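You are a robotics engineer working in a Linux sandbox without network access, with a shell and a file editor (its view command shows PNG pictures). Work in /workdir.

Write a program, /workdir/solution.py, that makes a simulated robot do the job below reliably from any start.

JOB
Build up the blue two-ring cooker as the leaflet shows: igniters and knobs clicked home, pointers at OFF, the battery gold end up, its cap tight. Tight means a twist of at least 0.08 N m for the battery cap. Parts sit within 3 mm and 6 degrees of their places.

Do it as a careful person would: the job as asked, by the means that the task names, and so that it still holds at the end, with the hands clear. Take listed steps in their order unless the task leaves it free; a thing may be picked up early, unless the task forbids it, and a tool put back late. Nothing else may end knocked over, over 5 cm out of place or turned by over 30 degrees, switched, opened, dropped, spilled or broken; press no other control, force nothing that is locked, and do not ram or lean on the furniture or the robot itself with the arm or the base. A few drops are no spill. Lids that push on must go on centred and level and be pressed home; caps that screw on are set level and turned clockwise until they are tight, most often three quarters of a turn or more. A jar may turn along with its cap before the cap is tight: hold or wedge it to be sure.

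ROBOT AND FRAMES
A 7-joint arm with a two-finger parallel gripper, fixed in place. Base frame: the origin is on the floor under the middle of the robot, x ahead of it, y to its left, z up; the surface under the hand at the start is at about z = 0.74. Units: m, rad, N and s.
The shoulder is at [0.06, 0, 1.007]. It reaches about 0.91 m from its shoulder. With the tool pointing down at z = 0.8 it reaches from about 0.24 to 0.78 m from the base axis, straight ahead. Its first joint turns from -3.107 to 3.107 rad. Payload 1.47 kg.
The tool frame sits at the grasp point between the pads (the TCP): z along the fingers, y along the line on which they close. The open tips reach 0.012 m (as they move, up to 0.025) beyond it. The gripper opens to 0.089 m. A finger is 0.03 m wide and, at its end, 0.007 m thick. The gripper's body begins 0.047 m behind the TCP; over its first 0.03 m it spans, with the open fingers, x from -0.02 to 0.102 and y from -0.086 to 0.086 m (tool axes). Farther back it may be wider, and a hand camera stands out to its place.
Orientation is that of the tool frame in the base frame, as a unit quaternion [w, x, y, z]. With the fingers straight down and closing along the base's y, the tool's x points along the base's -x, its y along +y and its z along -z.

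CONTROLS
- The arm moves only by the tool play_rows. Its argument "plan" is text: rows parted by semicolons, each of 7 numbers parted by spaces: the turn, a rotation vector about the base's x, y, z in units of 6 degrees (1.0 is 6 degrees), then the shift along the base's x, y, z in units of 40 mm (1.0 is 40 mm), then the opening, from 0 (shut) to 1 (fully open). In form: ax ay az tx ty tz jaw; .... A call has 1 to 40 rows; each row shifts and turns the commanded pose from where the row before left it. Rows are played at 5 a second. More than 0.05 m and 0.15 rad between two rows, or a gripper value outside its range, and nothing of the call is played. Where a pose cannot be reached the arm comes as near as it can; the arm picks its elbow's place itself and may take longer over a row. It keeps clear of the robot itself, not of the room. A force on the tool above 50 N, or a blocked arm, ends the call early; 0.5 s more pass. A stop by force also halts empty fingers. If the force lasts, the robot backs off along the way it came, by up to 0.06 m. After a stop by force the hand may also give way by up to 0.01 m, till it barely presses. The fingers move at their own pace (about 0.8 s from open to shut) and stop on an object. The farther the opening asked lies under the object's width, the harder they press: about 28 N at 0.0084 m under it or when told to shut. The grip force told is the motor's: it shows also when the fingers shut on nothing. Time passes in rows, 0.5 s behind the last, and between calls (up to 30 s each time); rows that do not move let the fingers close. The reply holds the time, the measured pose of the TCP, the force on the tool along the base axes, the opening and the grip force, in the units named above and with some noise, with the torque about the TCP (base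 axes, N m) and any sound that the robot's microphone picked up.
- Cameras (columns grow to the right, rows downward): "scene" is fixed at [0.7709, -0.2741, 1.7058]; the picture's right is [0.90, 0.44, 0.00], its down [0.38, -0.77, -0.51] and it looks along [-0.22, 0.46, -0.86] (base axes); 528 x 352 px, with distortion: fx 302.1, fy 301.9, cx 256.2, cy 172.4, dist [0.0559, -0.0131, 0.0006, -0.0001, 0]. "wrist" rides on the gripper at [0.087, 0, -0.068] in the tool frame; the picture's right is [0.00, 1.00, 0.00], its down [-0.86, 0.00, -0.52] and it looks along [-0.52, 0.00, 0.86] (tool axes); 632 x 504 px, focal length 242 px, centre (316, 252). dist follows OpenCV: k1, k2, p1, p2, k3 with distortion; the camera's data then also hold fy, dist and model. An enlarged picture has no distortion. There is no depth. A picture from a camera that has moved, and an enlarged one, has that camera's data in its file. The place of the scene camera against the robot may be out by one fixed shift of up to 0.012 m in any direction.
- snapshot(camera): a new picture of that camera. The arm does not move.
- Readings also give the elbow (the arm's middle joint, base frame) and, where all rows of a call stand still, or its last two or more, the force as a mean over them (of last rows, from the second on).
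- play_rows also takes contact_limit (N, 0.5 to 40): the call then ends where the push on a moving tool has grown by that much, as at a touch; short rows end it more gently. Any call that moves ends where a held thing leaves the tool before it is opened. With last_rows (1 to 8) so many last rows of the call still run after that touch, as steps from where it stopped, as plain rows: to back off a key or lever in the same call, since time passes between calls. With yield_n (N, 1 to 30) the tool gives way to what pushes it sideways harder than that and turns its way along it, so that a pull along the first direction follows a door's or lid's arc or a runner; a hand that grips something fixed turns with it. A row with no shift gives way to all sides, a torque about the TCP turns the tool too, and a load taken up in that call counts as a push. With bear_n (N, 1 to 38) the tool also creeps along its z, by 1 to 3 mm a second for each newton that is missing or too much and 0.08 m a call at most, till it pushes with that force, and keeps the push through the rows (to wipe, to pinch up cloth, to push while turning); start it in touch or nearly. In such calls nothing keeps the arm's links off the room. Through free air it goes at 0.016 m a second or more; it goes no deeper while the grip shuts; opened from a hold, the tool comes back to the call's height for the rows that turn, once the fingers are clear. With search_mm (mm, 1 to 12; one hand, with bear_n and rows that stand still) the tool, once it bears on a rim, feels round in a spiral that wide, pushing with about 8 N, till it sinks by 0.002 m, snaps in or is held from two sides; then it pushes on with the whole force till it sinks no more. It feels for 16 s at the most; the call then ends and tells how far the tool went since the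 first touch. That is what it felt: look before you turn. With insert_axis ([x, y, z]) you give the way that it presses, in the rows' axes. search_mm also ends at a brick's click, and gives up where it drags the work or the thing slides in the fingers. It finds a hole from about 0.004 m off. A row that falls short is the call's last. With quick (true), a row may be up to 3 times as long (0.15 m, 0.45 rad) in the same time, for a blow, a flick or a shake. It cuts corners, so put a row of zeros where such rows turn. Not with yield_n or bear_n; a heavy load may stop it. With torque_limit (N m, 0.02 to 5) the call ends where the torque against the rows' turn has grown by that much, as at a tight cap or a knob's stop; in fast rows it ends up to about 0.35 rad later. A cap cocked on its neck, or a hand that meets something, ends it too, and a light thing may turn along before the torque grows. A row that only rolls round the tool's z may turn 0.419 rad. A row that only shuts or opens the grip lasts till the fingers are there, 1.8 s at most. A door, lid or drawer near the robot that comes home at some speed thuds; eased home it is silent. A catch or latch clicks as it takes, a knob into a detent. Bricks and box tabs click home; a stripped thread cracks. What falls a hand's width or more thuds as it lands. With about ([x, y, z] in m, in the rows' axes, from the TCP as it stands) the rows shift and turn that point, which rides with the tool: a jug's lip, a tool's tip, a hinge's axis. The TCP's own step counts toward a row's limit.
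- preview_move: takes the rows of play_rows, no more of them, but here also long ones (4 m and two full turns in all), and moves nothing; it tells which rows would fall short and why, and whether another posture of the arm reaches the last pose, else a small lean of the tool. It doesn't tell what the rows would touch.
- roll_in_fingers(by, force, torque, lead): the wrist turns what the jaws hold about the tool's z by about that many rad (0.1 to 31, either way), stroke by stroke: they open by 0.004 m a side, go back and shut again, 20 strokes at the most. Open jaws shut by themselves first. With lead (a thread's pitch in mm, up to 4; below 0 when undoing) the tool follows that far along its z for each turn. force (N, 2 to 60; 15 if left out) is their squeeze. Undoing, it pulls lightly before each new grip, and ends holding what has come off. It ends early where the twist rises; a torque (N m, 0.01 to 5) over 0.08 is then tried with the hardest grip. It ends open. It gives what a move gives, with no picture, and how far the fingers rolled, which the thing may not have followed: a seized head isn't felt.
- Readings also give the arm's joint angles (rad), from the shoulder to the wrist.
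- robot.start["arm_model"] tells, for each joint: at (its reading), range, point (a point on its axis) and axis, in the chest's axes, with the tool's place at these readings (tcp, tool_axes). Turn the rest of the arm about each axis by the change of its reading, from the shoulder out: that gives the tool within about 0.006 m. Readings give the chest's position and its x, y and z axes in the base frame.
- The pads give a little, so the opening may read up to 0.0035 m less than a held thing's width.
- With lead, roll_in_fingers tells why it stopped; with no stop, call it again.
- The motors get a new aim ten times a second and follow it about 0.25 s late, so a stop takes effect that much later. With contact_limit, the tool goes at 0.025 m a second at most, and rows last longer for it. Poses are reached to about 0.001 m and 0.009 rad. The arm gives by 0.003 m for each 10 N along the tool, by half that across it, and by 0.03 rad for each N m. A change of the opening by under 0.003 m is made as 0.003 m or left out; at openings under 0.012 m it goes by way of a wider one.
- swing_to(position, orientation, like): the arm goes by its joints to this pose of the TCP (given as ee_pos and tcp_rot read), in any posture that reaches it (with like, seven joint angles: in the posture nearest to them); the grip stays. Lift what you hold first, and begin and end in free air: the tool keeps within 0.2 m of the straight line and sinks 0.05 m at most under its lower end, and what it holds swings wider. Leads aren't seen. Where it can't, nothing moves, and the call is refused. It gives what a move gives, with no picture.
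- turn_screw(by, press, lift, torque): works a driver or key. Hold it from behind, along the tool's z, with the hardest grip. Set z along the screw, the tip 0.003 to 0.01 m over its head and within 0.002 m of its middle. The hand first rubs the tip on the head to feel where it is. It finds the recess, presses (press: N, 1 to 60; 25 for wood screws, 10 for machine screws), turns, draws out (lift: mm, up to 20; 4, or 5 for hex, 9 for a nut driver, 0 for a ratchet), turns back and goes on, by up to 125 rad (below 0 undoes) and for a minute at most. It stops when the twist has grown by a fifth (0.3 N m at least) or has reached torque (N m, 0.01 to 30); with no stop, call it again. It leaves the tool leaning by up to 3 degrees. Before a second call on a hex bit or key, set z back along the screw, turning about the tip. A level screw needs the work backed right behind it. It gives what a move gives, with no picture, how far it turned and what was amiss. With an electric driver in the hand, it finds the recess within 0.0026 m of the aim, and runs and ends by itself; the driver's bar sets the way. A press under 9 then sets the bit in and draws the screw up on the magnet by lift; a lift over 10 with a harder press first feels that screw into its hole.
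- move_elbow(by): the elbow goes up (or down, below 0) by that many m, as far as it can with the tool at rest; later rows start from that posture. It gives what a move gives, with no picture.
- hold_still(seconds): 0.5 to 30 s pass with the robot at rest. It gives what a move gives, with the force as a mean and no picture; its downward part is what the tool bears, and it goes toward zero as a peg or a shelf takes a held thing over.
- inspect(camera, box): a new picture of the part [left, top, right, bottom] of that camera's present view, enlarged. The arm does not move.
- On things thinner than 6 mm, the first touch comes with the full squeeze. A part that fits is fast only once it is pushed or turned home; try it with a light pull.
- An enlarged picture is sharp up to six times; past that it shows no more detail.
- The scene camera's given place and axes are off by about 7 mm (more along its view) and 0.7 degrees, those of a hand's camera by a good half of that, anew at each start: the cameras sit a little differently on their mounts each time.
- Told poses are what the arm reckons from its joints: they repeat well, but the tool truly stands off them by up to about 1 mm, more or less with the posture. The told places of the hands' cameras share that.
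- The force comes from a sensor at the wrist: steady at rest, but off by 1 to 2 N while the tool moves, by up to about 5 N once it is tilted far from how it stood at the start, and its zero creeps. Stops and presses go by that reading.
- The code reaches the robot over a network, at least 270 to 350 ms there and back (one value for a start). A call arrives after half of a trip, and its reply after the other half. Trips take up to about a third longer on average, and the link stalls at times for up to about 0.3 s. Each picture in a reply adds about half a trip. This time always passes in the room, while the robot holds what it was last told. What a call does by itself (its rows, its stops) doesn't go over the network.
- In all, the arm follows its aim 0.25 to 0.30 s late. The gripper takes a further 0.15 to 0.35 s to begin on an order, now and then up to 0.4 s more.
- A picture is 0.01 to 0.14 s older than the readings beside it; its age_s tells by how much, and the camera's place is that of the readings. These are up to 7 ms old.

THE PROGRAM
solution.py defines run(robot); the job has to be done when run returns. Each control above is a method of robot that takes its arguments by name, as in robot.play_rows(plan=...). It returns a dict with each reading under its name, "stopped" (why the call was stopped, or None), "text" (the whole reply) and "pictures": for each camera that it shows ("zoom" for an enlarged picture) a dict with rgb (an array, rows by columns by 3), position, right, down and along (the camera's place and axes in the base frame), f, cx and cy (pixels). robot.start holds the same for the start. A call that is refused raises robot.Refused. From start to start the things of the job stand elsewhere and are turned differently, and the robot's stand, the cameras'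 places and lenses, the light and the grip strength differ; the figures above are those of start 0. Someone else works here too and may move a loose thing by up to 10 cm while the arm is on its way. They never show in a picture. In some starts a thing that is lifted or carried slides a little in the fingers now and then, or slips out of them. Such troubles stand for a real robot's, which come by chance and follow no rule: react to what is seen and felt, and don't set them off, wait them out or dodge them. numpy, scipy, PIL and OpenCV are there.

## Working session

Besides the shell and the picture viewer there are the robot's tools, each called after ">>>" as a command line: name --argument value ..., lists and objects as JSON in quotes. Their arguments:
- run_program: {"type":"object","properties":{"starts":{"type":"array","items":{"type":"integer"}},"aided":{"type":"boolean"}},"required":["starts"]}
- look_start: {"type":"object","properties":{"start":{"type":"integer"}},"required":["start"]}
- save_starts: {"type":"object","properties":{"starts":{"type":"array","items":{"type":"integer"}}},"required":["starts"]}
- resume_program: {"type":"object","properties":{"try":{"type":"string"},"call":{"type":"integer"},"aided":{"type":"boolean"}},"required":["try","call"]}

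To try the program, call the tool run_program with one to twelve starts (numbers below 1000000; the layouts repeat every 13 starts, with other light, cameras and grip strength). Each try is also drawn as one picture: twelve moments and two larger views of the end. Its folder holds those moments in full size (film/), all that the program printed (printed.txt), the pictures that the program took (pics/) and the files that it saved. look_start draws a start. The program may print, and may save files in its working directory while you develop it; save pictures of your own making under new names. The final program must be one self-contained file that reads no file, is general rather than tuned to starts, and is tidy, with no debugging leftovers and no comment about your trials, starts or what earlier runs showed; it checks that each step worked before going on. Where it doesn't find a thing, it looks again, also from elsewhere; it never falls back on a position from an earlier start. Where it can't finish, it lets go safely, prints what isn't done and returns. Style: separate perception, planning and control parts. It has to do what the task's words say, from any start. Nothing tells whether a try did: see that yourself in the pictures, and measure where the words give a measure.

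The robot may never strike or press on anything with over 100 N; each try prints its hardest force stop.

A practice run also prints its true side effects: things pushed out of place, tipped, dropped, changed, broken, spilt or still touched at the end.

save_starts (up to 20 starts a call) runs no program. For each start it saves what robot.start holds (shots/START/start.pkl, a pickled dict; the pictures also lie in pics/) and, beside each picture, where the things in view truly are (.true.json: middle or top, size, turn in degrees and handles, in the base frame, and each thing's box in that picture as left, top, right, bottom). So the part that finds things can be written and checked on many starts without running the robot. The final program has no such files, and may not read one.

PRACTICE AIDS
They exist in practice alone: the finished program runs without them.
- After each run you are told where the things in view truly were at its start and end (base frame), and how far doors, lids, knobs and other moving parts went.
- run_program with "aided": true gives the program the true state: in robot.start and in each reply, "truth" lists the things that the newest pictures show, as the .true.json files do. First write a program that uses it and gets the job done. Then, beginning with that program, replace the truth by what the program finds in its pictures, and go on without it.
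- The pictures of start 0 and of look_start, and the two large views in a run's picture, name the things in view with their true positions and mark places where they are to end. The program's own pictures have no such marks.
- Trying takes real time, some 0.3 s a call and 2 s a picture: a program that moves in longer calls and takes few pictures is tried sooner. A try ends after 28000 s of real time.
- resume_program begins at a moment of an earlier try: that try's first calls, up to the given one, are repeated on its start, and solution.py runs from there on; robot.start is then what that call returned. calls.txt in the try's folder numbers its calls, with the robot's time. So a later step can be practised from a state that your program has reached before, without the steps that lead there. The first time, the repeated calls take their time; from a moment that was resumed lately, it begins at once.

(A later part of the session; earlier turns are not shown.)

```bash
cd /workdir; cat src/20_cameras*; cat src/22_matching*
```

```text
# ======================================================================================
# Perception: pictures, the cooker's place and the camera's mount
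# ======================================================================================

def ramp(values, low, high):
    return np.clip((values - low) / (high - low), 0, 1)


def find_edges(image, faintest=0.004):
    """Per pixel: how surely a sharp edge runs there, times 1 and times the cosine and sine of its doubled angle."""
    smooth = cv2.GaussianBlur(np.log(image.astype(np.float32) + 45), (0, 0), 0.8)
    across, down = (cv2.Sobel(smooth, cv2.CV_32F, *order, scale=1 / 8) for order in ((1, 0), (0, 1)))
    cosine, sine = (across ** 2 - down ** 2).mean(2), (2 * across * down).mean(2)
    size = np.sqrt(np.hypot(cosine, sine)) + 1e-6
    sharp = np.maximum(0, size - 0.8 * cv2.GaussianBlur(size, (0, 0), 2.5))
    noise = max(faintest, 1.6 * float(np.median(size)))
    strength = sharp ** 2 / (sharp ** 2 + noise ** 2) * (size / cv2.dilate(size, np.ones((3, 3)))) ** 2
    return np.dstack([strength, strength * cosine / size ** 2, strength * sine / size ** 2])


class View:
    """A picture with the pose of its camera; `correction` is the error of the camera's mount."""

    def __init__(self, picture, correction=None, mount=None, gap=Hand.OPEN):
        self.rgb, self.gap = picture["rgb"], gap
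        self.focal, self.centre = picture["f"], np.array([picture["cx"], picture["cy"]]) - 0.5
        if picture.get("dist") is not None:
            lens = np.array([[self.focal, 0, self.centre[0]], [0, self.focal, self.centre[1]], [0, 0, 1]])
            self.rgb = cv2.undistort(self.rgb, lens, np.array(picture["dist"], float))
        axes = np.transpose([picture["right"], picture["down"], picture["along"]])
        self.told = pose(picture["position"], turn(turn_vector(axes)))
        self.camera = self.told if correction is None else self.told @ correction
        self.tool = None if mount is None else self.told @ inverse(mount)
        self.size = np.array(self.rgb.shape[1::-1])

    @property
    def eye(self):
        return self.camera[:3, 3]

    def project(self, points):
        seen = (points - self.eye) @ self.camera[:3, :3]
        return self.focal * seen[..., :2] / np.maximum(seen[..., 2:], 0.01) + self.centre

    def rays(self, pixels):
        slopes = (np.asarray(pixels) - self.centre) / self.focal
        return np.concatenate([slopes, np.ones_like(slopes[..., :1])], -1) @ self.camera[:3, :3].T

    def on_level(self, pixels, height):
        rays = self.rays(pixels)
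        return self.eye + rays * (height - self.eye[2]) / np.minimum(rays[..., 2:], -1e-3)

    def pixel_size(self, point):
        return (point - self.eye) @ self.camera[:3, 2] / self.focal

    def holds(self, pixels, border=2):
        return ((pixels >= border) & (pixels < self.size - 1 - border)).all(-1)

    def shows(self, points):
        """Which of the points are in the picture and not behind the hand."""
        to_tool = inverse(self.tool)
        behind = Hand.hides(apply(to_tool, self.eye), apply(to_tool, points), self.gap, 0.6 * MM)
        return self.holds(self.project(points)) & ~behind

    def covered_by(self, solids, clouds, margin):
        """A mask of the pixels near convex solids, given by their corners, and near clouds of points."""
        mask = np.zeros(self.size[::-1], np.uint8)
        for corners in solids:
            cv2.fillConvexPoly(mask, cv2.convexHull(self.project(corners).astype(np.int32)), 1)
        for cloud in clouds:
            pixels = self.project(cloud)
            mask[*np.round(pixels[self.holds(pixels, 0)]).astype(int).T[::-1]] = 1
        return cv2.dilate(mask, round_kernel(min(round(margin / self.table_pixel), 20))) > 0

    @cached_property
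    def table_pixel(self):
        return self.pixel_size(self.on_level(self.size / 2, TABLE_HEIGHT))

    @cached_property
    def colours(self):
        """How well each pixel fits each of the parts' colours, from 0 to 1, in the light of its surroundings."""
        image = cv2.GaussianBlur(self.rgb, (0, 0), 0.8)
        window = 2 * int(np.clip(0.06 / self.table_pixel / 8, 4, 40)) + 1
        small = cv2.resize(image, None, fx=1 / 8, fy=1 / 8, interpolation=cv2.INTER_AREA)
        small = cv2.medianBlur(cv2.copyMakeBorder(small, *[window] * 4, cv2.BORDER_REFLECT), window)
        surroundings = cv2.resize(small[window:-window, window:-window], tuple(self.size))
        levels = np.log(image.astype(np.float32) + 20)
        relative = levels - np.log(surroundings.astype(np.float32) + 20)
        reddish, yellowish = levels[..., 0] - levels[..., 1], levels[..., 1] - levels[..., 2]
        cooler, lighter = relative[..., 2] - relative[..., 0], relative.mean(2)
        grey = ramp(reddish, 0.24, 0.14) * ramp(yellowish, 0.24, 0.14) * ramp(yellowish, -0.5, -0.3)
        return {"red": ramp(reddish, 0.3, 0.45) * ramp(yellowish, 0.4, 0.25),
                "brass": ramp(yellowish, 0.27, 0.45) * ramp(reddish, 0.02, 0.12),
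                "green": ramp(yellowish - reddish, 0.12, 0.26) * ramp(reddish, 0.14, 0.06),
                "dark": grey * ramp(lighter, -0.25, -0.55),
                "pale": grey * np.maximum(ramp(cooler, 0.02, 0.14) * ramp(lighter, -0.5, -0.25), ramp(lighter, 0.4, 0.7)),
                "white": grey * ramp(lighter, -0.15, 0.15)}

    @cached_property
    def strong_edges(self):
        return find_edges(self.rgb, 0.015)

    def detail(self, mask):
        """How much edge runs in several directions near each pixel; a straight edge counts for little."""
        edges = cv2.GaussianBlur(self.strong_edges * mask[..., None], (0, 0), min(6 * MM / self.table_pixel, 25))
        return edges[..., 0] - 0.85 * np.hypot(edges[..., 1], edges[..., 2])


def blue_mask(rgb):
    red, green, blue = rgb.astype(np.float32).transpose(2, 0, 1)
    return (blue > 1.45 * red + 12) & (blue > 1.12 * green)


def blue_spot(view):
    """Where the largest blue patch of a picture lies at the cooker's height, or None."""
    mask = cv2.morphologyEx(blue_mask(view.rgb).astype(np.uint8), cv2.MORPH_OPEN, np.ones((3, 3)))
    count, labels = cv2.connectedComponents(mask)
    best, best_size = None, 60
    for label in range(1, count):
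        points = view.on_level(np.argwhere(labels == label)[:, ::-1], TABLE_HEIGHT - TABLE_LEVEL)
        spot = np.median(points, axis=0)
        if len(points) > best_size and 0.2 < np.hypot(*spot[:2]) < 1.0:
            best, best_size = spot, len(points)
    return best


def white_dots(view, height):
    """The pixels of round white spots on blue, and their diameters if they lie at that height."""
    red = view.rgb[..., 0].astype(np.float32)
    reach = int(np.clip(9 * MM / view.pixel_size(view.on_level(view.size / 2, height)), 4, 60))
    window = np.ones((2 * reach + 1, 2 * reach + 1), np.uint8)
    contrast = red - cv2.morphologyEx(cv2.GaussianBlur(red, (0, 0), 1), cv2.MORPH_OPEN, window)
    mask = (contrast > np.maximum(20, 0.5 * cv2.dilate(contrast, np.ones((7, 7))))).astype(np.uint8)
    bluish = view.rgb[..., 2] > 1.15 * red
    pixels, diameters = [], []
    for contour in cv2.findContours(mask, cv2.RETR_LIST, cv2.CHAIN_APPROX_NONE)[0]:
        rim = contour[:, 0].astype(float)
        if len(rim) < 10 or not view.holds(rim, 6).all():
            continue
        on_panel = view.on_level(rim, height)
        radii = np.linalg.norm(on_panel - on_panel.mean(0), axis=1)
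        diameter = 2 * radii.mean() + view.pixel_size(on_panel[0])
        if not 3.5 * MM < diameter < 12 * MM or radii.std() > 0.13 * radii.mean():
            continue
        inside = cv2.drawContours(np.zeros_like(mask), [contour], -1, 1, -1)
        near = cv2.dilate(inside, round_kernel(2)) > 0
        ring = (cv2.dilate(inside, round_kernel(5)) > 0) & ~near
        if mask[inside > 0].mean() < 0.95 or bluish[ring].mean() < 0.7:
            continue
        dark, light = np.median(red[ring]), np.median(red[inside > 0])
        weights = np.clip(2 * (red[near] - dark) / max(light - dark, 1) - 0.5, 0, 1)
        pixels.append(np.average(np.argwhere(near)[:, ::-1], axis=0, weights=weights + 1e-9))
        diameters.append(diameter)
    return np.reshape(pixels, (-1, 2)), np.array(diameters)


def cooker_from_dots(view):
    """The cooker's rough pose from the two large and two small dots on its panel, or None."""
    height = TABLE_HEIGHT - TABLE_LEVEL
    pixels, diameters = white_dots(view, height)
    points = view.on_level(pixels, height)
    span = PANEL_DOTS[2] - PANEL_DOTS[0]
    best, best_error = None, 5 * MM
    for left, right in grid(*[np.flatnonzero(diameters > 7 * MM)] * 2):
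        scale = np.linalg.norm(points[right] - points[left]) / np.linalg.norm(span)
        if abs(scale - 1) > 0.12:
            continue
        rotation = shortest_turn(span, points[right] - points[left])
        expected = points[left] + scale * (PANEL_DOTS - PANEL_DOTS[0]) @ rotation.T
        error = np.linalg.norm(expected[:, None] - points, axis=2).min(1).max()
        if error < best_error and rotation[2, 2] > 0:
            first_dot = view.eye + (points[left] - view.eye) / scale
            best, best_error = pose(first_dot - rotation @ PANEL_DOTS[0], rotation), error
    return best


def sighted_dots(view, cooker, correction, tolerance):
    """The panel's dots that a picture shows near their expected places, as (told camera, dot, ray) triples."""
    view.camera = view.told @ correction
    pixels, diameters = white_dots(view, cooker[2, 3])
    points = view.on_level(pixels, cooker[2, 3])
    sightings = []
    for index, dot in enumerate(PANEL_DOTS):
        misses = np.linalg.norm(points - apply(cooker, dot), axis=1) + ((diameters > 7 * MM) == index % 2)
        if len(misses) and misses.min() < tolerance:
            sightings.append((view.told, dot, np.append((pixels[misses.argmin()] - view.centre) / view.focal, 1)))
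    return sightings


def adjust_cooker(sightings, cooker):
    """Fits the cooker's pose and the mount's error to the sightings; also gives how far each one is missed."""
    cameras, dots, rays = (np.array(column) for column in zip(*sightings))

    def unpack(values):
        return shifted(cooker @ pose(rotation=turn(Z * values[3])), values[:3]), nudge(values[4:])

    def misses(values):
        frame, error = unpack(values)
        true = cameras @ error
        seen = np.einsum("ni,nij->nj", apply(frame, dots) - true[:, :3, 3], true[:, :3, :3])
        return seen[:, :2] - rays[:, :2] * seen[:, 2:]

    def residuals(values):
        return np.r_[misses(values).ravel() / (0.15 * MM), values[4:7] / (5 * MM), values[7:] / 0.01]

    fit = least_squares(residuals, np.zeros(10), loss="soft_l1", f_scale=2, x_scale=MM)
    return *unpack(fit.x), np.linalg.norm(misses(fit.x), axis=1)


def calibration(views, cooker):
    """The cooker's pose, the mount's error and the number of sightings that agree, starting from a rough pose."""
    correction, misses = np.eye(4), np.zeros(0)
    for tolerance in (35 * MM, 10 * MM, 3 * MM):
        sightings = [sighting for view in views for sighting in sighted_dots(view, cooker, correction, tolerance)]
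        if sightings:
            cooker, correction, misses = adjust_cooker(sightings, cooker)
    return cooker, correction, np.sum(misses < MM)


# ======================================================================================
# Perception: matching shapes to pictures
# ======================================================================================

# How far a shape may shift and turn while it is fitted.
FREE = np.array([10 * MM, 10 * MM, 10 * MM, 0.3, 0.3, 0.3])
HELD_FIRMLY = np.array([0.7 * MM, 0.5 * MM, 1.2 * MM, 0.01, 0.02, 0.01])
HELD_LOOSELY = np.array([1.5 * MM, 0.7 * MM, 4 * MM, 0.015, 0.08, 0.015])
# Slides in the fingers that are tried: across and down in millimetres, and a tip in degrees.
SLIDES = np.r_[grid([0], [-7, -3, 0, 3, 7], [-5, 0, 5]), grid([0], [0, 4], [-33, -25, -17, -10, 10, 17, 25, 33]),
               grid([-4, 4], [-3, 3], [0])]


class Cutout:
    """A view's surroundings of a point, at a scale that suits a shape, with the edges in them."""

    BINS = 12

    def __init__(self, view, point, reach, shape):
        self.view = view
        native = view.pixel_size(point)
        self.pixel = max(min(shape.size / 170, 0.6 * MM), 0.8 * native)
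        self.scale = native / self.pixel
        half = int(1.1 * (reach + shape.size / 2) / self.pixel) + 8
        self.origin = view.project(point) - half / self.scale
        self.side = 2 * half + 1
        self.edges = find_edges(self.resampled(view.rgb))

    def resampled(self, image):
        image = cv2.GaussianBlur(image.astype(np.float32), (0, 0), max(0.3, 0.45 / self.scale))
        warp = np.c_[np.eye(2) * self.scale, -self.origin * self.scale]
        return cv2.warpAffine(image, warp, (self.side, self.side), borderMode=cv2.BORDER_REPLICATE)

    def project(self, points):
        return (self.view.project(points) - self.origin) * self.scale

    def outline(self, shape, frame, step, terrain):
        """The shape's visible edges: their points in space, their pixels and their normals in the picture.

        With a terrain, those that it or the hand hides are left out.
        """
        points, tangents = shape.outline(apply(inverse(frame), self.view.eye), step)
        points, tangents = apply(frame, points), tangents @ frame[:3, :3].T
        if terrain is not None:
            seen = self.view.shows(points) & ~terrain.hides(self.view.eye, points)
            points, tangents = points[seen], tangents[seen]
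        pixels = self.project(points)
        along = unit(self.project(points + 0.1 * MM * tangents) - pixels)
        return points, pixels, along[:, ::-1] * [1, -1]

    def responses(self, pixels, normals, offsets):
        """How surely an edge with each normal lies at each offset along that normal."""
        spots = (pixels[:, None] + normals[:, None] * offsets[:, None]).astype(np.float32)
        strength, cosine, sine = cv2.remap(self.edges, spots, None, cv2.INTER_LINEAR).transpose(2, 0, 1)
        agreement = cosine * (normals[:, :1] ** 2 - normals[:, 1:] ** 2) + sine * 2 * normals[:, :1] * normals[:, 1:]
        return strength * np.maximum(0, agreement / (strength + 1e-6)) ** 4

    def coarse_edges(self, factor):
        """Maps, smaller by the factor, of how surely an edge of each direction runs nearby."""
        strength, cosine, sine = self.edges.transpose(2, 0, 1)
        maps = []
        for angle in around(self.BINS):
            agreement = np.maximum(0, (cosine * np.cos(angle) + sine * np.sin(angle)) / (strength + 1e-6))
            response = cv2.GaussianBlur((strength * agreement ** 3).astype(np.float32), (0, 0), 0.7)
            spread = cv2.GaussianBlur(cv2.dilate(response, round_kernel(factor // 2 + 1)), (0, 0), 0.6 * factor)
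            maps.append(spread[::factor, ::factor])
        return np.array(maps)


def visible_patches(kind, frame, eye):
    """The colours of a part that face the eye, each with its points in space."""
    own_eye = apply(inverse(frame), eye)
    return [(colour, apply(frame, points[kind.shape.shows(own_eye, points)])) for colour, points in kind.patches]


def rough_poses(kind, cutouts, point, reach, levels):
    """For each rotation, the best pose in which the part rests on one of the levels near the point; best first."""
    shape = kind.shape
    cell = min(shape.size / 45, 2.2 * MM)
    across = np.arange(-reach, reach + cell / 2, cell)
    offsets = grid(across, across, np.array(levels) - levels[0])
    layers = []
    for cutout in cutouts:
        factor = max(1, round(cell / cutout.pixel))
        colours = [cv2.blur(cutout.resampled(cutout.view.colours[colour]), (factor, factor))[::factor, ::factor]
                   for colour, _ in kind.patches]
        layers.append((cutout, factor, np.array([*cutout.coarse_edges(factor), *colours])))
    found = []
    for rotation in kind.rests:
        middle = np.r_[point[:2], levels[0] - ((shape.sparse - shape.middle) @ rotation[2]).min()]
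        frame = pose(middle - rotation @ shape.middle, rotation)
        total = 0
        for cutout, factor, maps in layers:
            _, pixels, normals = cutout.outline(shape, frame, 2 * cell, None)
            layer = np.round(np.arctan2(normals[:, 1], normals[:, 0]) / np.pi * cutout.BINS).astype(int) % cutout.BINS
            weights = np.full(len(layer), 1 / len(layer))
            for index, (_, points) in enumerate(visible_patches(kind, frame, cutout.view.eye)):
                pixels, layer = np.r_[pixels, cutout.project(points)], np.r_[layer, [cutout.BINS + index] * len(points)]
                weights = np.r_[weights, np.full(len(points), 0.25 / len(kind.patches) / max(1, len(points)))]
            shifts = np.round((cutout.project(middle + offsets) - cutout.project(middle)) / factor).astype(int)
            low = shifts.min(0)
            windows = sliding_window_view(maps, np.ptp(shifts, axis=0)[::-1] + 1, axis=(1, 2))
            corners = np.clip(np.round(pixels / factor).astype(int) + low, 0, np.array(windows.shape[2:0:-1]) - 1)
            scores = np.tensordot(weights.astype(np.float32), windows[layer.astype(int), *corners.T[::-1]], 1)
            total = total + scores[*(shifts - low).T[::-1]]
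        found.append((total.max(), shifted(frame, offsets[total.argmax()])))
    return [frame for _, frame in sorted(found, key=lambda entry: -entry[0])]


def refine(shape, frame, cutouts, terrain, spread=FREE, capture=None, pivot=None):
    """Draws the shape's outline onto the edges of all pictures; gives its pose and each picture's own shift.

    `spread` tells how far the part may shift along and turn about each axis of the pivot. Several pictures never
    agree exactly, so each may also shift a little by itself; and each may grow, as size tells little of distance.
    """
    finest = 1.1 * max(cutout.pixel for cutout in cutouts)
    capture = capture or max(min(shape.size / 30, 3 * MM), 1.5 * finest)
    pivot = pose(apply(frame, shape.middle)) if pivot is None else pivot
    axes = pivot[:3, :3]
    slack = [0.35 * MM, 0.35 * MM, 0.01] if len(cutouts) > 1 else [1e-6, 1e-6, 0.5 * MM / shape.size]
    stiffness = 1 / np.r_[spread, np.tile(slack, len(cutouts))] ** 2
    state = np.zeros(len(stiffness))
    for width in np.r_[np.geomspace(capture, finest, 9), finest, finest]:
        normal, pull = np.diag(stiffness), -stiffness * state
        for index, cutout in enumerate(cutouts):
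            points, pixels, normals = cutout.outline(shape, frame, shape.size / 50, terrain)
            if len(points) == 0:
                continue
            own = slice(6 + 3 * index, 9 + 3 * index)
            slopes = np.zeros((len(points), len(state)))
            for axis in range(3):
                moved = cutout.project(points + 0.1 * MM * axes[:, axis]) - pixels
                slopes[:, axis] = np.sum(moved * normals, axis=1) * cutout.pixel / (0.1 * MM)
            slopes[:, 3:6] = np.cross((points - pivot[:3, 3]) @ axes, slopes[:, :3])
            slopes[:, own] = np.c_[normals, np.sum((pixels - pixels.mean(0)) * normals, axis=1) * cutout.pixel]
            pixels = pixels + normals * (slopes[:, own] @ state[own])[:, None] / cutout.pixel
            offsets = np.linspace(-2.5, 2.5, int(7 * width / cutout.pixel) + 2) * width
            weights = cutout.responses(pixels, normals, offsets / cutout.pixel) * np.exp(-0.5 * (offsets / width) ** 2)
            misses = 1.4 * weights @ offsets / (weights.sum(1) + 1e-6)
            trust = 100 * weights.max(1) / len(points) / width ** 2
            normal, pull = normal + slopes.T @ (slopes * trust[:, None]), pull + slopes.T @ (trust * misses)
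        step = np.linalg.solve(normal, pull)
        state += step
        frame = pivot @ nudge(step) @ inverse(pivot) @ frame
        pivot = shifted(pivot, axes @ step[:3])
    return frame, state[6:].reshape(-1, 3)[:, :2]


@dataclass
class Match:
    """A part's pose, with the shares of its outline and of its main colour that the pictures bear out."""

    frame: np.ndarray
    edges: float
    colours: float
    weight: float = 0.0                 # how much it explains; ranks poses in the same pictures

    @property
    def score(self):
        """Ranks matches at different places."""
        return self.edges * (0.5 + min(self.colours, 0.6))

    @property
    def convincing(self):
        return self.edges > 0.44 and self.colours > 0.25 or self.edges > 0.53 and self.colours > 0.1


def rate(kind, frame, cutouts, shifts, terrain):
    shape, offsets = kind.shape, np.linspace(-1.5, 1.5, 7)
    found, visible, whole, evidence, colours = 0, 0, 0, 0, {colour: [] for colour, _ in kind.patches}
    for cutout, shift in zip(cutouts, shifts):
        view = cutout.view
        points, pixels, normals = cutout.outline(shape, frame, shape.size / 70, None)
        weights = np.where(shape.on_silhouette(*(apply(inverse(frame), p) for p in (view.eye, points))), 1, 0.4)
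        bearings = (normals @ [1, 1j]) ** 2
        lengthwise = np.real(bearings * np.conj(np.average(bearings, weights=weights)))
        weights *= np.maximum(0.2, 1 - 1.3 * lengthwise)  # any straight edge would pass for a long side
        shown = view.shows(points) & ~terrain.hides(view.eye, points)
        near = (cutout.responses(pixels + shift / cutout.pixel, normals, offsets) * np.exp(-0.12 * offsets ** 2)).max(1)
        found, visible, whole = found + near @ (weights * shown), visible + weights @ shown, whole + weights.sum()
        crowding = np.exp(-cdist(pixels, pixels, "sqeuclidean") * (cutout.pixel * 70 / shape.size) ** 2).sum(1)
        evidence += (near - 0.2) @ (shown / crowding)
        for colour, points in visible_patches(kind, frame, view.eye):
            pixels = view.project(points[view.shows(points) & ~terrain.hides(view.eye, points)])
            colours[colour] += list(view.colours[colour][*np.round(pixels).astype(int).T[::-1]])
    if "pale" in colours and terrain.is_over_cooker(kind.middle(frame)):
        colours["pale"] = []  # the steel top is just as pale
    shares = [np.mean(values) if values else 0.4 for values in colours.values()]
    weight = max(evidence, 0) * (1 + min(np.mean(shares), 0.6))
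    return Match(frame, found / max(visible, 0.35 * whole), shares[0], weight)


def best_match(kind, frames, cutouts, terrain, spread=FREE, pivot=None):
    fits = [refine(kind.shape, frame, cutouts, terrain, spread, pivot=pivot) for frame in frames]
    matches = [rate(kind, frame, cutouts, shifts, terrain) for frame, shifts in fits]
    return max(matches, key=lambda match: match.weight)


def locate(kind, views, point, reach, terrain, hints=()):
    """The pose of a part of that kind, near the point or one of the hinted poses, that fits the pictures best."""
    cutouts = [Cutout(view, point, reach, kind.shape) for view in views]
    levels = terrain.levels_near(point, reach + kind.shape.size / 2)
    frames = rough_poses(kind, cutouts, point, reach, levels)
    other_way_up = [frame for frame in frames if frame[:3, 2] @ frames[0][:3, 2] < -0.5]
    match = best_match(kind, [*hints, *frames[:5], *other_way_up[:1]], cutouts, terrain)
    flipped = best_match(kind, [match.frame @ kind.shape.flip], cutouts, terrain)
    return flipped if flipped.weight > 1.1 * match.weight else match


def locate_held(kind, frame, view, terrain):
    """The pose of a part that is expected at `frame` in the fingers, where it may have slid down or tipped."""
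    cloud = apply(inverse(view.tool) @ frame, kind.shape.cloud)
    pinched = cloud[Hand.on_pads(cloud, view.gap)]
    downhill = unit(Z - view.tool[2, :3] * [1, 0, 1])
    pinch = view.tool @ pose(pinched.mean(0) if len(pinched) else cloud.mean(0), turn(Y * np.arcsin(downhill[0])))
    cutouts = [Cutout(view, kind.middle(frame), 12 * MM, kind.shape)]
    firm = best_match(kind, [frame], cutouts, terrain, HELD_FIRMLY, pinch)
    frames = [pinch @ pose(np.array([across, 0, down]) * MM, turn(Y * tip * DEG)) @ inverse(pinch) @ frame
              for across, down, tip in SLIDES]
    loose = best_match(kind, frames, cutouts, terrain, HELD_LOOSELY, pinch)
    return loose if loose.edges > firm.edges + 0.06 else firm


class Behind:
    """Stands in for a terrain where a held part may hide things as well."""

    def __init__(self, terrain, shape, frame):
        self.terrain, self.shape, self.to_shape = terrain, shape, inverse(frame)

    def hides(self, eye, points):
        eye_there, points_there = apply(self.to_shape, eye), apply(self.to_shape, points)
        sight = points_there[:, None] + unit(eye_there - points_there)[:, None] * spaced(0, 0.1, 1.5 * MM)[:, None]
        return self.terrain.hides(eye, points) | self.shape.contains(sight).any(1)


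def likely_spots(kind, views, terrain, area, ignored):
    """Where the pictures show the colour and the busy edges of a part that is not known yet; likeliest first.

    `ignored` names what is passed over: the "cooker" and the known parts, only the "parts", or "nothing".
    """
    cell = 2 * MM
    axes = [np.arange(low, high, cell) for low, high in area.T]
    ground = terrain.on_ground(grid(*axes)).reshape(len(axes[0]), len(axes[1]), 3)
    piled = -terrain.clearance(ground)
    points = ground + Z * (piled + kind.showiest_height)[..., None]
    radius = round(kind.shape.radius / cell)
    inner = ring_kernel(radius - 4 if kind is SUPPORT else 0, radius + 1)
    outer = ring_kernel(radius + 3, radius + 8)
    body = [apply(terrain.cooker, grid(*BODY_OUTLINE.T, [BOARD_LEVEL, 0]))] if ignored == "cooker" else []
    parts = [apply(frame, shape.cloud) for shape, frame in terrain.things if ignored != "nothing" or shape is kind.shape]
    fixtures = [apply(terrain.cooker, shape.sparse + at) for shape, at in FIXTURES
                if ignored != "nothing" and shape is not DISC_SHAPE]
    total, weight = np.zeros(piled.shape), np.zeros(piled.shape)
    for view in views:
        fingers = [apply(view.tool, grid(*box.T)) for box in Hand.finger_boxes(view.gap)[[0, 1, 4, 5]]]
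        free = ~view.covered_by(fingers + body, parts, 3 * MM)
        layers = [free, free * sum(view.colours[colour] for colour, _ in kind.patches if colour != "white"),
                  view.detail(free & ~view.covered_by([], fixtures, 2.5 * MM))]
        pixels = view.project(points).astype(np.float32)
        seen, colour, detail = cv2.split(cv2.remap(cv2.blur(np.float32(np.dstack(layers)), (3, 3)), pixels, None,
                                                   cv2.INTER_LINEAR))
        standing_out = cv2.filter2D(colour, -1, inner) - cv2.filter2D(colour, -1, outer)
        seen = cv2.filter2D(seen, -1, inner) ** 2
        total += seen * (np.maximum(standing_out, 0) + 0.15) * (cv2.filter2D(detail, -1, inner) + 0.003)
        weight += seen
    likeness = np.float32(total / (weight + 0.5))
    peaks = (likeness == cv2.dilate(likeness, round_kernel(max(8, radius // 2)))) & (likeness > 0.001)
    peaks[:, 0] = False
    peaks &= piled < 45 * MM
    return points[peaks][np.argsort(-likeness[peaks])]


def find_parts(kind, count, views, terrain, area, ignored, ruled_out=()):
    """Matches of that kind in the area of the cooker's frame, best first; it stops at `count` good ones."""
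    matches = []
    spots = [spot for spot in likely_spots(kind, views, terrain, area, ignored)
             if all(np.linalg.norm((spot - other)[:2]) > 12 * MM for other in ruled_out)]
    for spot in spots[:6 + 2 * count]:
        good = [view for view in views if view.shows(spot[None])[0] and not terrain.hides(view.eye, spot[None])[0]]
        good.sort(key=lambda view: np.abs(view.project(spot) / view.size - 0.5).max())
        if good and all(np.linalg.norm((spot - kind.middle(other.frame))[:2]) > kind.shape.radius for other in matches):
            matches.append(locate(kind, good[:2], spot, 6 * MM + 0.3 * kind.shape.height, terrain))
            matches.sort(key=lambda match: -match.score)
            if len(matches) >= count and matches[count - 1].score > 0.6:
                break
    return matches
```

```bash
cd /workdir; grep -n "def calibrate" -A32 dev/src_018/50_workplace.py; grep -n "def adjust_cooker" -A22 dev/src_018/20_cameras.py; grep -h "calibrated" runs/017*/printed.txt | head -20; cat dev/c43.py; grep -n PANEL_DOTS src/10_models.py src/00_base.py
```

```text
141:    def calibrate(self, first_view):
142-        """Finds the cooker's exact pose and the error of the camera's mount from the dots, seen from all sides."""
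143-        sightings = sighted_dots(first_view, self.cooker, 8 * MM)
144-        for attempt in range(4):
145-            for (x, y), azimuth, rise, distance, heading in self.CALIBRATION_VIEWS:
146-                wanted = self.cooker_direction(azimuth + 35 * attempt, rise)
147-                view = self.look(apply(self.cooker, [x * MM, y * MM, 0]), 1.35 * distance, distance,
148-                                 lambda directions: 2 * angle_between(directions, wanted),
149-                                 0.5 * self.cooker_direction(heading))
150-                if view is not None:
151-                    sightings += sighted_dots(view, self.cooker, 12 * MM)
152-            cooker, correction, misses = adjust_cooker(sightings, self.cooker, np.eye(4), 5 * MM)
153-            if np.sum(misses < MM) >= 25:
154-                self.cooker, self.arm.correction = cooker, correction
155-                log('calibrated', len(misses), np.median(misses) * 1000, correction[:3, 3] * 1000, cooker[:3, 3] * 1000)  #DEV
156-                return
157-        raise Stuck("the dots on the cooker's panel were not seen well enough")
158-
159-    def survey(self):
160-        """Notes where each part seems to be, from left to right."""
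161-        views = self.survey_views(self.SURVEY_SPOTS)
162-        for kind in KINDS:
163-            matches = find_parts(kind, kind.count, views, self.terrain(), SEARCH_OUTLINE)[:kind.count]
164-            matches.sort(key=lambda match: match.frame[:3, 3] @ self.cooker[:3, 0])
165-            self.parts += [Part(kind, match.frame) for match in matches]
166-            self.parts += [Part(kind, self.cooker, missing=True) for _ in range(kind.count - len(matches))]
167-
168-    def measure(self, part, seat=None, looks=1):
169-        """Takes a close look at a part, which may be in or near that seat, and corrects its pose; False if it is gone."""
170-        kind, terrain, earlier = part.kind, self.terrain(part), []
171-        near_seat = seat is not None and np.linalg.norm(kind.middle(seat) - part.middle) < 25 * MM
172-        was_sure, part.missing, part.sure = part.sure, False, False
173-        for _ in range(looks):
188:def adjust_cooker(sightings, cooker, correction, mount_spread):
189-    """Fits the cooker's pose and the mount's error to the sightings; also gives how far each one is missed."""
190-    cameras, dots, rays = (np.array(column) for column in zip(*sightings))
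191-
192-    def unpack(values):
193-        return shifted(cooker @ pose(rotation=turn(Z * values[3])), values[:3]), correction @ nudge(values[4:])
194-
195-    def misses(values):
196-        frame, error = unpack(values)
197-        true = cameras @ error
198-        seen = np.einsum("ni,nij->nj", apply(frame, dots) - true[:, :3, 3], true[:, :3, :3])
199-        return seen[:, :2] - rays[:, :2] * seen[:, 2:]
200-
201-    def residuals(values):
202-        return np.r_[misses(values).ravel() / (0.15 * MM), values[4:7] / mount_spread, values[7:] / (2 * mount_spread)]
203-
204-    fit = least_squares(residuals, np.zeros(10), loss="soft_l1", f_scale=2, x_scale=MM)
205-    return *unpack(fit.x), np.linalg.norm(misses(fit.x), axis=1)
206-
207-
from kept import *
import json
for d in sorted(glob.glob('/workdir/runs/01[78]*')):
    V=[]
    for f in sorted(glob.glob(d+'/pics/*zoom.json'),key=lambda f:int(os.path.basename(f).split('_')[0]))[:6]:
        j=json.load(open(f)); j['rgb']=cv2.imread(f[:-4]+'png')[...,::-1].copy(); V.append(View(j))
    C=cooker_from_dots(V[0])
    if C is None: print(d[-11:],'first view fails'); continue
    c,k,n=calibration(V,C); old=[l for l in open(d+'/log.txt') if 'calibrated' in l]
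    print(d[-11:],'rough z %.0f'%(C[2,3]*1000),n,k[:3,3]*1000,c[:3,3]*1000,'|',old[0].strip()[5:] if old else '')
src/10_models.py:131:PANEL_DOTS = np.array([(-112.1, 0.8, 0.1), (-105.1, -20.75, 0.1), (55.9, 0.8, 0.1), (62.9, -20.75, 0.1)]) * MM
```

```bash
cd /workdir; cat src/00_base.py src/10_models.py src/11_grips.py
```

```text
"""Builds up the two-ring cooker in the order of its leaflet.

Sections: geometry, models of the things, perception, planning, control, and the job itself.
Lengths are in metres and poses are 4 x 4 matrices; only the tables of shapes are in millimetres.
"""
from dataclasses import dataclass, field, replace
from functools import cached_property, lru_cache

import cv2
import numpy as np
from numpy.lib.stride_tricks import sliding_window_view
from scipy.optimize import least_squares
from scipy.spatial.distance import cdist
from scipy.spatial.transform import Rotation

MM = 0.001
DEG = np.pi / 180
X, Y, Z = np.eye(3)
TABLE_HEIGHT = 0.74


class Trouble(Exception):
    """A move did not work out and may be tried anew; the message tells what was seen or felt."""


class Slipped(Trouble):
    """The held part has left the fingers."""


class Stuck(Exception):
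    """The job can't go on."""


# ======================================================================================
# Geometry
# ======================================================================================

def turn(vector):
    return Rotation.from_rotvec(vector).as_matrix()


def turn_vector(matrix):
    return Rotation.from_matrix(matrix).as_rotvec()


def pose(position=(0, 0, 0), rotation=None):
    result = np.eye(4)
    result[:3, 3] = position
    if rotation is not None:
        result[:3, :3] = rotation
    return result


def inverse(frame):
    return pose(-frame[:3, :3].T @ frame[:3, 3], frame[:3, :3].T)


def apply(frame, points):
    return np.asarray(points) @ frame[:3, :3].T + frame[:3, 3]


def carried(frames, points):
    """The points as each of many frames places them."""
    return points @ frames[:, :3, :3].transpose(0, 2, 1) + frames[:, None, :3, 3]


def shifted(frame, offset):
    return pose(frame[:3, 3] + offset, frame[:3, :3])


def nudge(step):
    """The pose of a step given as a shift followed by a rotation vector."""
    return pose(step[:3], turn(step[3:6]))


def unit(vector):
    return vector / (np.linalg.norm(vector, axis=-1, keepdims=True) + 1e-12)


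def angle_between(a, b):
    return np.arccos(np.clip(np.sum(unit(a) * unit(b), axis=-1), -1, 1))


def level_direction(azimuth):
    return np.array([np.cos(azimuth), np.sin(azimuth), 0.0])


def direction_at(azimuth, rise):
    return np.cos(rise) * level_direction(azimuth) + np.sin(rise) * Z


def shortest_turn(a, b):
    """The smallest rotation that takes direction a to direction b."""
    axis = np.cross(a, b)
    if np.linalg.norm(axis) < 1e-9:
        axis = np.cross(a, X if abs(a[0]) < 0.9 else Y)
    return turn(unit(axis) * angle_between(a, b))


def spaced(low, high, step):
    return np.linspace(low, high, max(2, int(np.ceil(abs(high - low) / step)) + 1))


def around(count):
    return np.arange(count) * 2 * np.pi / count


def grid(*axes):
    return np.stack(np.meshgrid(*axes, indexing="ij"), -1).reshape(-1, len(axes))


def box_surface(low, high, step):
    points = grid(*[spaced(a, b, step) for a, b in zip(low, high)])
    return points[(np.isclose(points, low) | np.isclose(points, high)).any(1)]


def round_kernel(radius):
    return cv2.getStructuringElement(cv2.MORPH_ELLIPSE, (2 * radius + 1, 2 * radius + 1))


def ring_kernel(inner, outer):
    """A filter that averages over a ring of cells."""
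    distances = np.hypot(*np.mgrid[-outer:outer + 1, -outer:outer + 1])
    ring = np.float32((distances >= inner) & (distances <= outer))
    return ring / ring.sum()


FINGERS_DOWN = np.diag([-1.0, 1.0, -1.0])


# ======================================================================================
# Models: the parts, the cooker and the hand
# ======================================================================================

class Shape:
    """A solid: a (radius, height) profile turned about z, with bars and painted lines on it."""

    CELL = 0.1 * MM

    def __init__(self, profile, bars=(), lines=()):
        self.profile = np.array(profile, float) * MM
        self.bars = np.array(bars, float).reshape(-1, 2, 3) * MM
        self.lines = np.concatenate([np.array(lines, float).reshape(-1, 2, 3) * MM, self._bar_edges()])
        self.radius = self.profile[:, 0].max()
        self.height = max([self.profile[:, 1].max(), *self.bars[:, 1, 2]])
        self.middle = Z * self.height / 2
        widest = self.profile[self.profile[:, 0] == self.radius, 1]
        self.flip = pose(Z * (widest.min() + widest.max()), turn(X * np.pi))  # turns it over and keeps its widest wall
        self.size = np.hypot(2 * self.radius, self.height)
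        self.grain = float(np.clip(self.size / 70, 0.4 * MM, 1.2 * MM))
        self.cloud = self._surface(self.grain)
        self.sparse = self._surface(max(2 * MM, self.size / 30))
        self._section = self._draw_section()
        self._steps = np.r_[np.arange(0.4, 2.1, 0.4) * MM, spaced(2.5 * MM, self.size, self.size / 45)]

    def _bar_edges(self):
        edges = []
        for bar in self.bars:
            corners = grid(*bar.T)
            edges += [(a, b) for i, a in enumerate(corners) for b in corners[:i] if np.sum(a != b) == 1]
        return np.array(edges).reshape(-1, 2, 3)

    def _surface(self, step):
        points = [box_surface(low, high, step) for low, high in self.bars]
        for a, b in zip(self.profile, np.roll(self.profile, -1, 0)):
            for share in np.linspace(0, 1, int(np.linalg.norm(b - a) / step) + 1, endpoint=False):
                radius, height = a + share * (b - a)
                angles = around(int(2 * np.pi * radius / step) + 1)
                points.append(np.c_[radius * np.cos(angles), radius * np.sin(angles), 0 * angles + height])
        return np.vstack(points)

    def _draw_section(self):
        section = np.zeros((int(self.height / self.CELL) + 12, int(self.radius / self.CELL) + 6), np.uint8)
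        cv2.fillPoly(section, [np.round(self.profile / self.CELL + [0, 5]).astype(np.int32)], 1)
        return cv2.erode(section, np.ones((5, 5)), borderValue=1) > 0

    def contains(self, points):
        rows, columns = self._section.shape
        row = np.clip(points[..., 2] / self.CELL + 5.5, 0, rows - 1).astype(int)
        column = np.minimum(np.hypot(points[..., 0], points[..., 1]) / self.CELL + 0.5, columns - 1).astype(int)
        inside = self._section[row, column]
        for low, high in self.bars + np.array([[0.2 * MM], [-0.2 * MM]]):
            within = np.ones_like(inside)
            for axis in range(3):
                within &= (points[..., axis] > low[axis]) & (points[..., axis] < high[axis])
            inside |= within
        return inside

    def outline(self, eye, step):
        """Points and tangents of the creases and contours that are seen from the eye."""
        points, tangents = [], []
        lines = list(self.lines)
        distance, azimuth = np.hypot(eye[0], eye[1]), np.arctan2(eye[1], eye[0])
        for (radius, height), (next_radius, next_height) in zip(self.profile, np.roll(self.profile, -1, 0)):
            if radius == 0:
                continue
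            angles = around(int(2 * np.pi * radius / step) + 4)
            points.append(np.c_[radius * np.cos(angles), radius * np.sin(angles), 0 * angles + height])
            tangents.append(np.c_[-np.sin(angles), np.cos(angles), 0 * angles])
            if next_radius == radius and next_height > height and distance > radius:
                for side in (1, -1):
                    foot = radius * level_direction(azimuth + side * np.arccos(radius / distance))
                    lines.append((foot + Z * height, foot + Z * next_height))
        for a, b in lines:
            count = int(np.linalg.norm(b - a) / step) + 1
            points.append(a + np.outer((np.arange(count) + 0.5) / count, b - a))
            tangents.append(np.tile(unit(b - a), (count, 1)))
        points, tangents = np.vstack(points), np.vstack(tangents)
        seen = self.shows(eye, points) & (abs(np.sum(unit(eye - points) * tangents, axis=1)) < 0.97)
        return points[seen], tangents[seen]

    def shows(self, eye, points):
        return ~self.contains(points[:, None] + unit(eye - points)[:, None] * self._steps[:, None]).any(1)

    def on_silhouette(self, eye, points):
        """Whether the line of sight only grazes the solid at each point."""
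        return ~self.contains(points[:, None] - unit(eye - points)[:, None] * self._steps[2::2, None]).any(1)


def crown_shape(radius):
    wall, recess, spigot = radius, radius - 6, radius - 7.4
    return Shape([(8.8, 0), (spigot, 0), (spigot, 5.9), (wall, 5.9), (wall, 18), (recess + 1.05, 18),
                  (recess, 16.95), (recess, 11.45), (8.8, 11.45)])


def burner_cap_shape(radius):
    wall, spigot = radius, radius - 6.4
    return Shape([(9.7, 0), (spigot, 0), (spigot, 6), (wall, 6), (wall, 12.35), (wall - 0.7, 13.4), (0, 14.2), (0, 6),
                  (9.7, 6)])


def support_shape():
    bars = [np.sort(np.round(bar @ turn(Z * azimuth).T, 3), axis=0) for azimuth in around(4)
            for bar in ([(67.7, -2.6, 10), (73.7, 2.6, 43.2)], [(34.6, -2.6, 43.2), (73.7, 2.6, 54.1)])]
    return Shape([(66.4, 0), (73, 0), (73, 10), (66.4, 10)], bars)


def cup_shape(radius):
    return Shape([(0, 0), (radius, 0), (radius, 12), (radius - 3.1, 12), (radius - 4.1, 11), (radius - 4.1, 0.1),
                  (4, 0.1), (4, 6.5), (2.5, 8), (0, 8)])


IGNITER_SHAPE = Shape([(0, 0), (1.7, 0), (2.5, 0.8), (2.5, 7.5), (4.55, 7.5), (4.55, 24.7), (3.5, 25.7),
                       (1.25, 25.7), (1.25, 29), (0, 29)])
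TUBE_SHAPE = Shape([(5.4, 0), (8.03, 0), (8.03, 22.1), (5.4, 22.1), (4.4, 21), (4.4, 1.1)])
BATTERY_SHAPE = Shape([(0, 0), (7, 0), (7, 35.7), (7, 48.7), (2.7, 48.9), (2.7, 50.1), (0, 50.1)])
BATTERY_CAP_SHAPE = Shape([(12.3, 0), (14.6, 0), (14.6, 22.9), (13.7, 24.1), (7.9, 24.1), (7.9, 26.5), (0, 27),
                           (0, 22), (11.2, 22), (11.2, 1)])
KNOB_SHAPE = Shape([(3.5, 0), (17.05, 0), (17.05, 7), (0, 7), (0, 6), (3.5, 6)],
                   [[(-16.1, -5.2, 7), (16.1, 5.2, 22)]],
                   [[(3, side, 22.2), (15, side, 22.2)] for side in (-1.35, 1.35)]
                   + [[(end, -1.35, 22.2), (end, 1.35, 22.2)] for end in (3, 15)])
SOCKET_SHAPE = Shape([(0, 0), (6, 0), (6, 8), (3.7, 8), (2.7, 7), (2.7, 0.1), (0, 0.1)])
SPINDLE_SHAPE = Shape([(0, 0), (3, 0), (3, 11), (2, 12), (0, 12)])
WELL_SHAPE = Shape([(7.7, 0), (10.9, 0), (10.9, 12), (8.95, 12), (7.7, 10.75)])
SMALL_HOLDER_SHAPE = Shape([(2.9, 0), (11, 0), (11, 8.7), (2.9, 8.7)])
LARGE_HOLDER_SHAPE = Shape([(7.8, 0), (13, 0), (13, 13.9), (7.8, 13.9)])
DISC_SHAPE = Shape([(0, 0), (65, 0), (62, 3.7), (0, 3.7)])

# The cooker's frame lies on its panel midway between the spindles: x to the small ring, y to the back.
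PANEL_DOTS = np.array([(-112.1, 0.8, 0.1), (-105.1, -20.75, 0.1), (55.9, 0.8, 0.1), (62.9, -20.75, 0.1)]) * MM
BURNERS = np.array([(-84, 121, 4.7), (84, 121, 4.7)]) * MM
SOCKETS = np.array([(-46.6, 121, 4.7), (53.5, 121, 4.7)]) * MM
SPINDLES = np.array([(-84, 0, 0), (84, 0, 0)]) * MM
WELL = np.array([0, 5.0, 0]) * MM
PLATE_LEVEL, BOARD_LEVEL, TABLE_LEVEL = 1 * MM, -52 * MM, -64 * MM
PLATE_OUTLINE = np.array([(-166, 43), (166, 198)]) * MM
BODY_OUTLINE = np.array([(-171, -30), (171, 205)]) * MM
BOARD_OUTLINE = np.array([(-430, -97.2), (430, 222.8)]) * MM
SEARCH_OUTLINE = np.array([(-600, -150), (600, 340)]) * MM
# Blocks that the arm keeps out of: the gas inlet, the leaning leaflet, and the ends of the table with their things.
KEEP_OUT = ([(np.array([(-25, 205), (25, 240)]) * MM, 0)]
            + [(np.array([(-290, front), (260, 590)]) * MM, level * MM)
               for front, level in ((238, 30), (285, 120), (330, 215))]
            + [(np.array([(left, -140), (left + 170, 590)]) * MM, 20 * MM) for left in (-800, 630)])
CUP_SHAPES = (cup_shape(26.1), cup_shape(19.1))
FIXTURES = ([(shape, at) for shape, at in zip(CUP_SHAPES, BURNERS)] + [(WELL_SHAPE, WELL)]
            + [(SOCKET_SHAPE, at) for at in SOCKETS] + [(SPINDLE_SHAPE, at) for at in SPINDLES]
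            + [(DISC_SHAPE, at - Z * DISC_SHAPE.height) for at in BURNERS]
            + [(SMALL_HOLDER_SHAPE, np.array([side * 225.1 * MM, -57.2 * MM, BOARD_LEVEL])) for side in (-1, 1)]
            + [(LARGE_HOLDER_SHAPE, np.array([-60.3 * MM, -72.3 * MM, BOARD_LEVEL]))])


class Hand:
    """The gripper with its camera, in the tool frame."""

    OPEN = 88.8 * MM
    SIDE_ROOM = 3.5 * MM
    HALF_WIDTH = 16.5 * MM
    CORNER = 4 * MM
    THICKNESS = 6.5 * MM
    BODY = np.array([[(-28, -54, -85), (28, 54, -49)], [(-40, -52, -210), (40, 52, -85)],
                     [(-62, -21, -130), (-35, 21, -80)], [(74, -17, -110), (114, 17, -66)],
                     [(35, -8, -135), (80, 8, -92)]]) * MM

    @staticmethod
    def reach(gap):
        """How far the fingertips stand beyond the TCP; they swing on links."""
        return np.sqrt((54 * MM) ** 2 - (gap / 2 - 9.5 * MM) ** 2) - 28.9 * MM

    @classmethod
    def finger_boxes(cls, gap):
        """Plate, rib and links of both fingers."""
        inner, outer, tip = gap / 2, gap / 2 + cls.THICKNESS, cls.reach(gap)
        right = np.array([[(-cls.HALF_WIDTH, inner, tip - 42 * MM), (cls.HALF_WIDTH, outer, tip)],
                          [(-8.5 * MM, outer, tip - 42 * MM), (8.5 * MM, outer + 6 * MM, tip - 9 * MM)],
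                          [(-15 * MM, inner, -60 * MM), (15 * MM, outer + 12 * MM, tip - 40 * MM)],
                          [(-9 * MM, outer, -80 * MM), (9 * MM, outer + 46 * MM - 0.13 * gap, tip - 55 * MM)]])
        return np.concatenate([right, np.sort(right * [1, -1, 1], axis=1)])

    @classmethod
    @lru_cache(maxsize=64)
    def finger_points(cls, gap):
        """Points on the outer ends of the fingers, whose corners are rounded."""
        boxes = cls.finger_boxes(gap)
        points = np.vstack([box_surface(low, high, 3.3 * MM) for low, high in boxes[[0, 1, 4, 5]]])
        centres = np.c_[np.sign(points[:, 0]) * (cls.HALF_WIDTH - cls.CORNER), points[:, 1],
                        np.full(len(points), cls.reach(gap) - cls.CORNER)]
        corner = (abs(points[:, 0]) > abs(centres[:, 0])) & (points[:, 2] > centres[:, 2])
        points[corner] = centres[corner] + cls.CORNER * unit(points[corner] - centres[corner])
        rim = (abs(points[:, 0]) > cls.HALF_WIDTH - 1e-6) | corner | (points[:, 2] > cls.reach(gap) - 14 * MM)
        return points[rim]

    @classmethod
    @lru_cache(maxsize=64)
    def body_points(cls, gap):
        boxes = np.concatenate([cls.BODY, cls.finger_boxes(gap)[[2, 3, 6, 7]]])
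        return np.vstack([box_surface(low, high, 16 * MM) for low, high in boxes])

    @classmethod
    def outer_points(cls, gap):
        return np.vstack([cls.finger_points(gap)[::5], cls.body_points(gap)[::2]])

    @classmethod
    def opening_for(cls, width):
        return max(width + 2 * cls.SIDE_ROOM, 13 * MM)

    @classmethod
    @lru_cache(maxsize=64)
    def closing_points(cls, width):
        """Points on the fingers as they stand open round a thing of that width, and on their tips once shut on it."""
        shut = cls.finger_points(width)
        return np.vstack([cls.finger_points(cls.opening_for(width)), shut[shut[:, 2] > cls.reach(width) - 3 * MM]])

    @classmethod
    def on_pads(cls, points, gap):
        """Which points lie between the pads, well away from their edges."""
        beyond = np.stack([abs(points[..., 0]) - cls.HALF_WIDTH, points[..., 2] - cls.reach(gap)]) + cls.CORNER
        return (np.hypot(*np.maximum(beyond, 0)) < cls.CORNER - MM) & (points[..., 2] > cls.reach(gap) - 34 * MM)

    @classmethod
    def hides(cls, eye, points, gap, margin):
        """Which of the points the fingers or the palm hide from the eye."""
        boxes = np.concatenate([cls.finger_boxes(gap), cls.BODY[:1]]) + np.array([[-margin], [margin]])
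        rays = points - eye
        shares = (boxes[:, :, None] - eye) / np.where(abs(rays) < 1e-9, 1e-9, rays)
        enter, leave = shares.min(1).max(-1), shares.max(1).min(-1)
        return ((enter < leave) & (enter < 1) & (leave > 0)).any(0)


@dataclass(eq=False)
class Handle:
    """Two opposite faces of a part. In each of its `frames` the fingers close along y and bear on the `spots`."""

    width: float
    spots: np.ndarray
    frames: np.ndarray
    rotations: np.ndarray
    cost: float = 0.0
    whole: bool = False                 # whether the pads must cover all of the spots


def tilted_tools(steepest, rolls=(0,)):
    """Rotations of the tool that close along y and lean by up to that many degrees from straight down."""
    tilts = np.arange(-steepest, steepest + 1, 7.5) * DEG
    return np.array([turn(Y * tilt) @ FINGERS_DOWN @ turn(Z * roll) for roll in rolls for tilt in tilts])


def yawed(count):
    return np.array([pose(rotation=turn(Z * yaw)) for yaw in around(count)])


def wall_handle(radius, low, high, steepest, frames=yawed(24), cost=0.0):
    spots = grid([0], [0], spaced(low, high, 0.5)) * MM
    return Handle(2 * radius * MM, spots, frames, tilted_tools(steepest), cost)


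def bar_handle(thickness, lengthwise, upward, steepest, frames):
    spots = grid(spaced(*lengthwise, 2), [0], spaced(*upward, 1.2)) * MM
    return Handle(thickness * MM, spots, frames, tilted_tools(steepest, (0, np.pi)))


def end_handle(length, radius):
    """The two ends of a lying part, by which it can be fetched from beside a wall."""
    spots = grid([-radius, radius], [-length / 2, length / 2], [-radius, radius]) * MM
    frames = yawed(24) @ pose(Z * length / 2 * MM, turn(X * np.pi / 2))
    rolls = np.array([0, -6, 6, -12, 12, 180, 174, 186, 168, 192]) * DEG
    return Handle(length * MM, spots, frames, tilted_tools(0, rolls), 2.4, whole=True)


class Grips:
    """The ways to hold a part by a handle with one rotation of the tool: the tool's places, and a cost for each."""

    LEAST_HOLD = 3 * MM

    def __init__(self, shape, handle, rotation):
        self.handle, self.rotation = handle, rotation
        reach, spots = Hand.reach(handle.width), handle.spots @ rotation * [1, 0, 1]
        middle, half = spots.mean(0), np.ptp(spots, axis=0) / 2
        step = np.clip(shape.size / 20, 1.25 * MM, 2.5 * MM)
        steps = int((Hand.HALF_WIDTH + half[0]) / step)
        places = middle - grid(np.arange(-steps, steps + 1) * step, [0],
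                               reach - np.arange(MM - half[2], max(half[2] + 5 * MM, 14 * MM), max(MM, half[2] / 12)))
        held = Hand.on_pads(spots - places[:, None], handle.width)
        shares = held / np.maximum(1, held.sum(1, keepdims=True))
        centres = shares @ spots
        lengths = np.sqrt(12 * np.maximum(0, shares @ np.sum(spots ** 2, axis=1) - np.sum(centres ** 2, axis=1)))
        cloud = apply(inverse(handle.frames[0]), shape.sparse) @ rotation
        good = (held.all(1) if handle.whole else lengths > self.LEAST_HOLD) & ~self._strikes(cloud, places)
        off_pad = abs(centres - places)[:, 0] / Hand.HALF_WIDTH
        lever = np.linalg.norm(centres - cloud.mean(0), axis=1)
        weakness = lengths / 0.02 if handle.whole else 12 * MM / np.maximum(lengths, self.LEAST_HOLD)
        costs = handle.cost + weakness + 0.3 * off_pad + lever / 0.1
        self.places, self.costs = places[good] @ rotation.T, costs[good]

    def _strikes(self, cloud, places):
        """Whether the part, given along the tool's axes, is in the way of the hand as that comes to each place."""
        width, margin = self.handle.width, np.array([[-1, 0, -1000], [1, 0, 1]]) * MM
        gaps = [Hand.opening_for(width) + MM] + ([] if self.handle.whole else [width + 2 * MM])
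        fingers = [Hand.finger_boxes(gap) + margin for gap in gaps]
        struck = np.zeros(len(places), bool)
        for low, high in np.concatenate([*fingers, Hand.BODY + 8 * margin]):
            beside = cloud[(cloud[:, 1] > low[1]) & (cloud[:, 1] < high[1])]
            across, along = (beside[:, axis] - places[:, axis, None] for axis in (0, 2))
            struck |= ((across > low[0]) & (across < high[0]) & (along < high[2])).any(1)
        return struck
```

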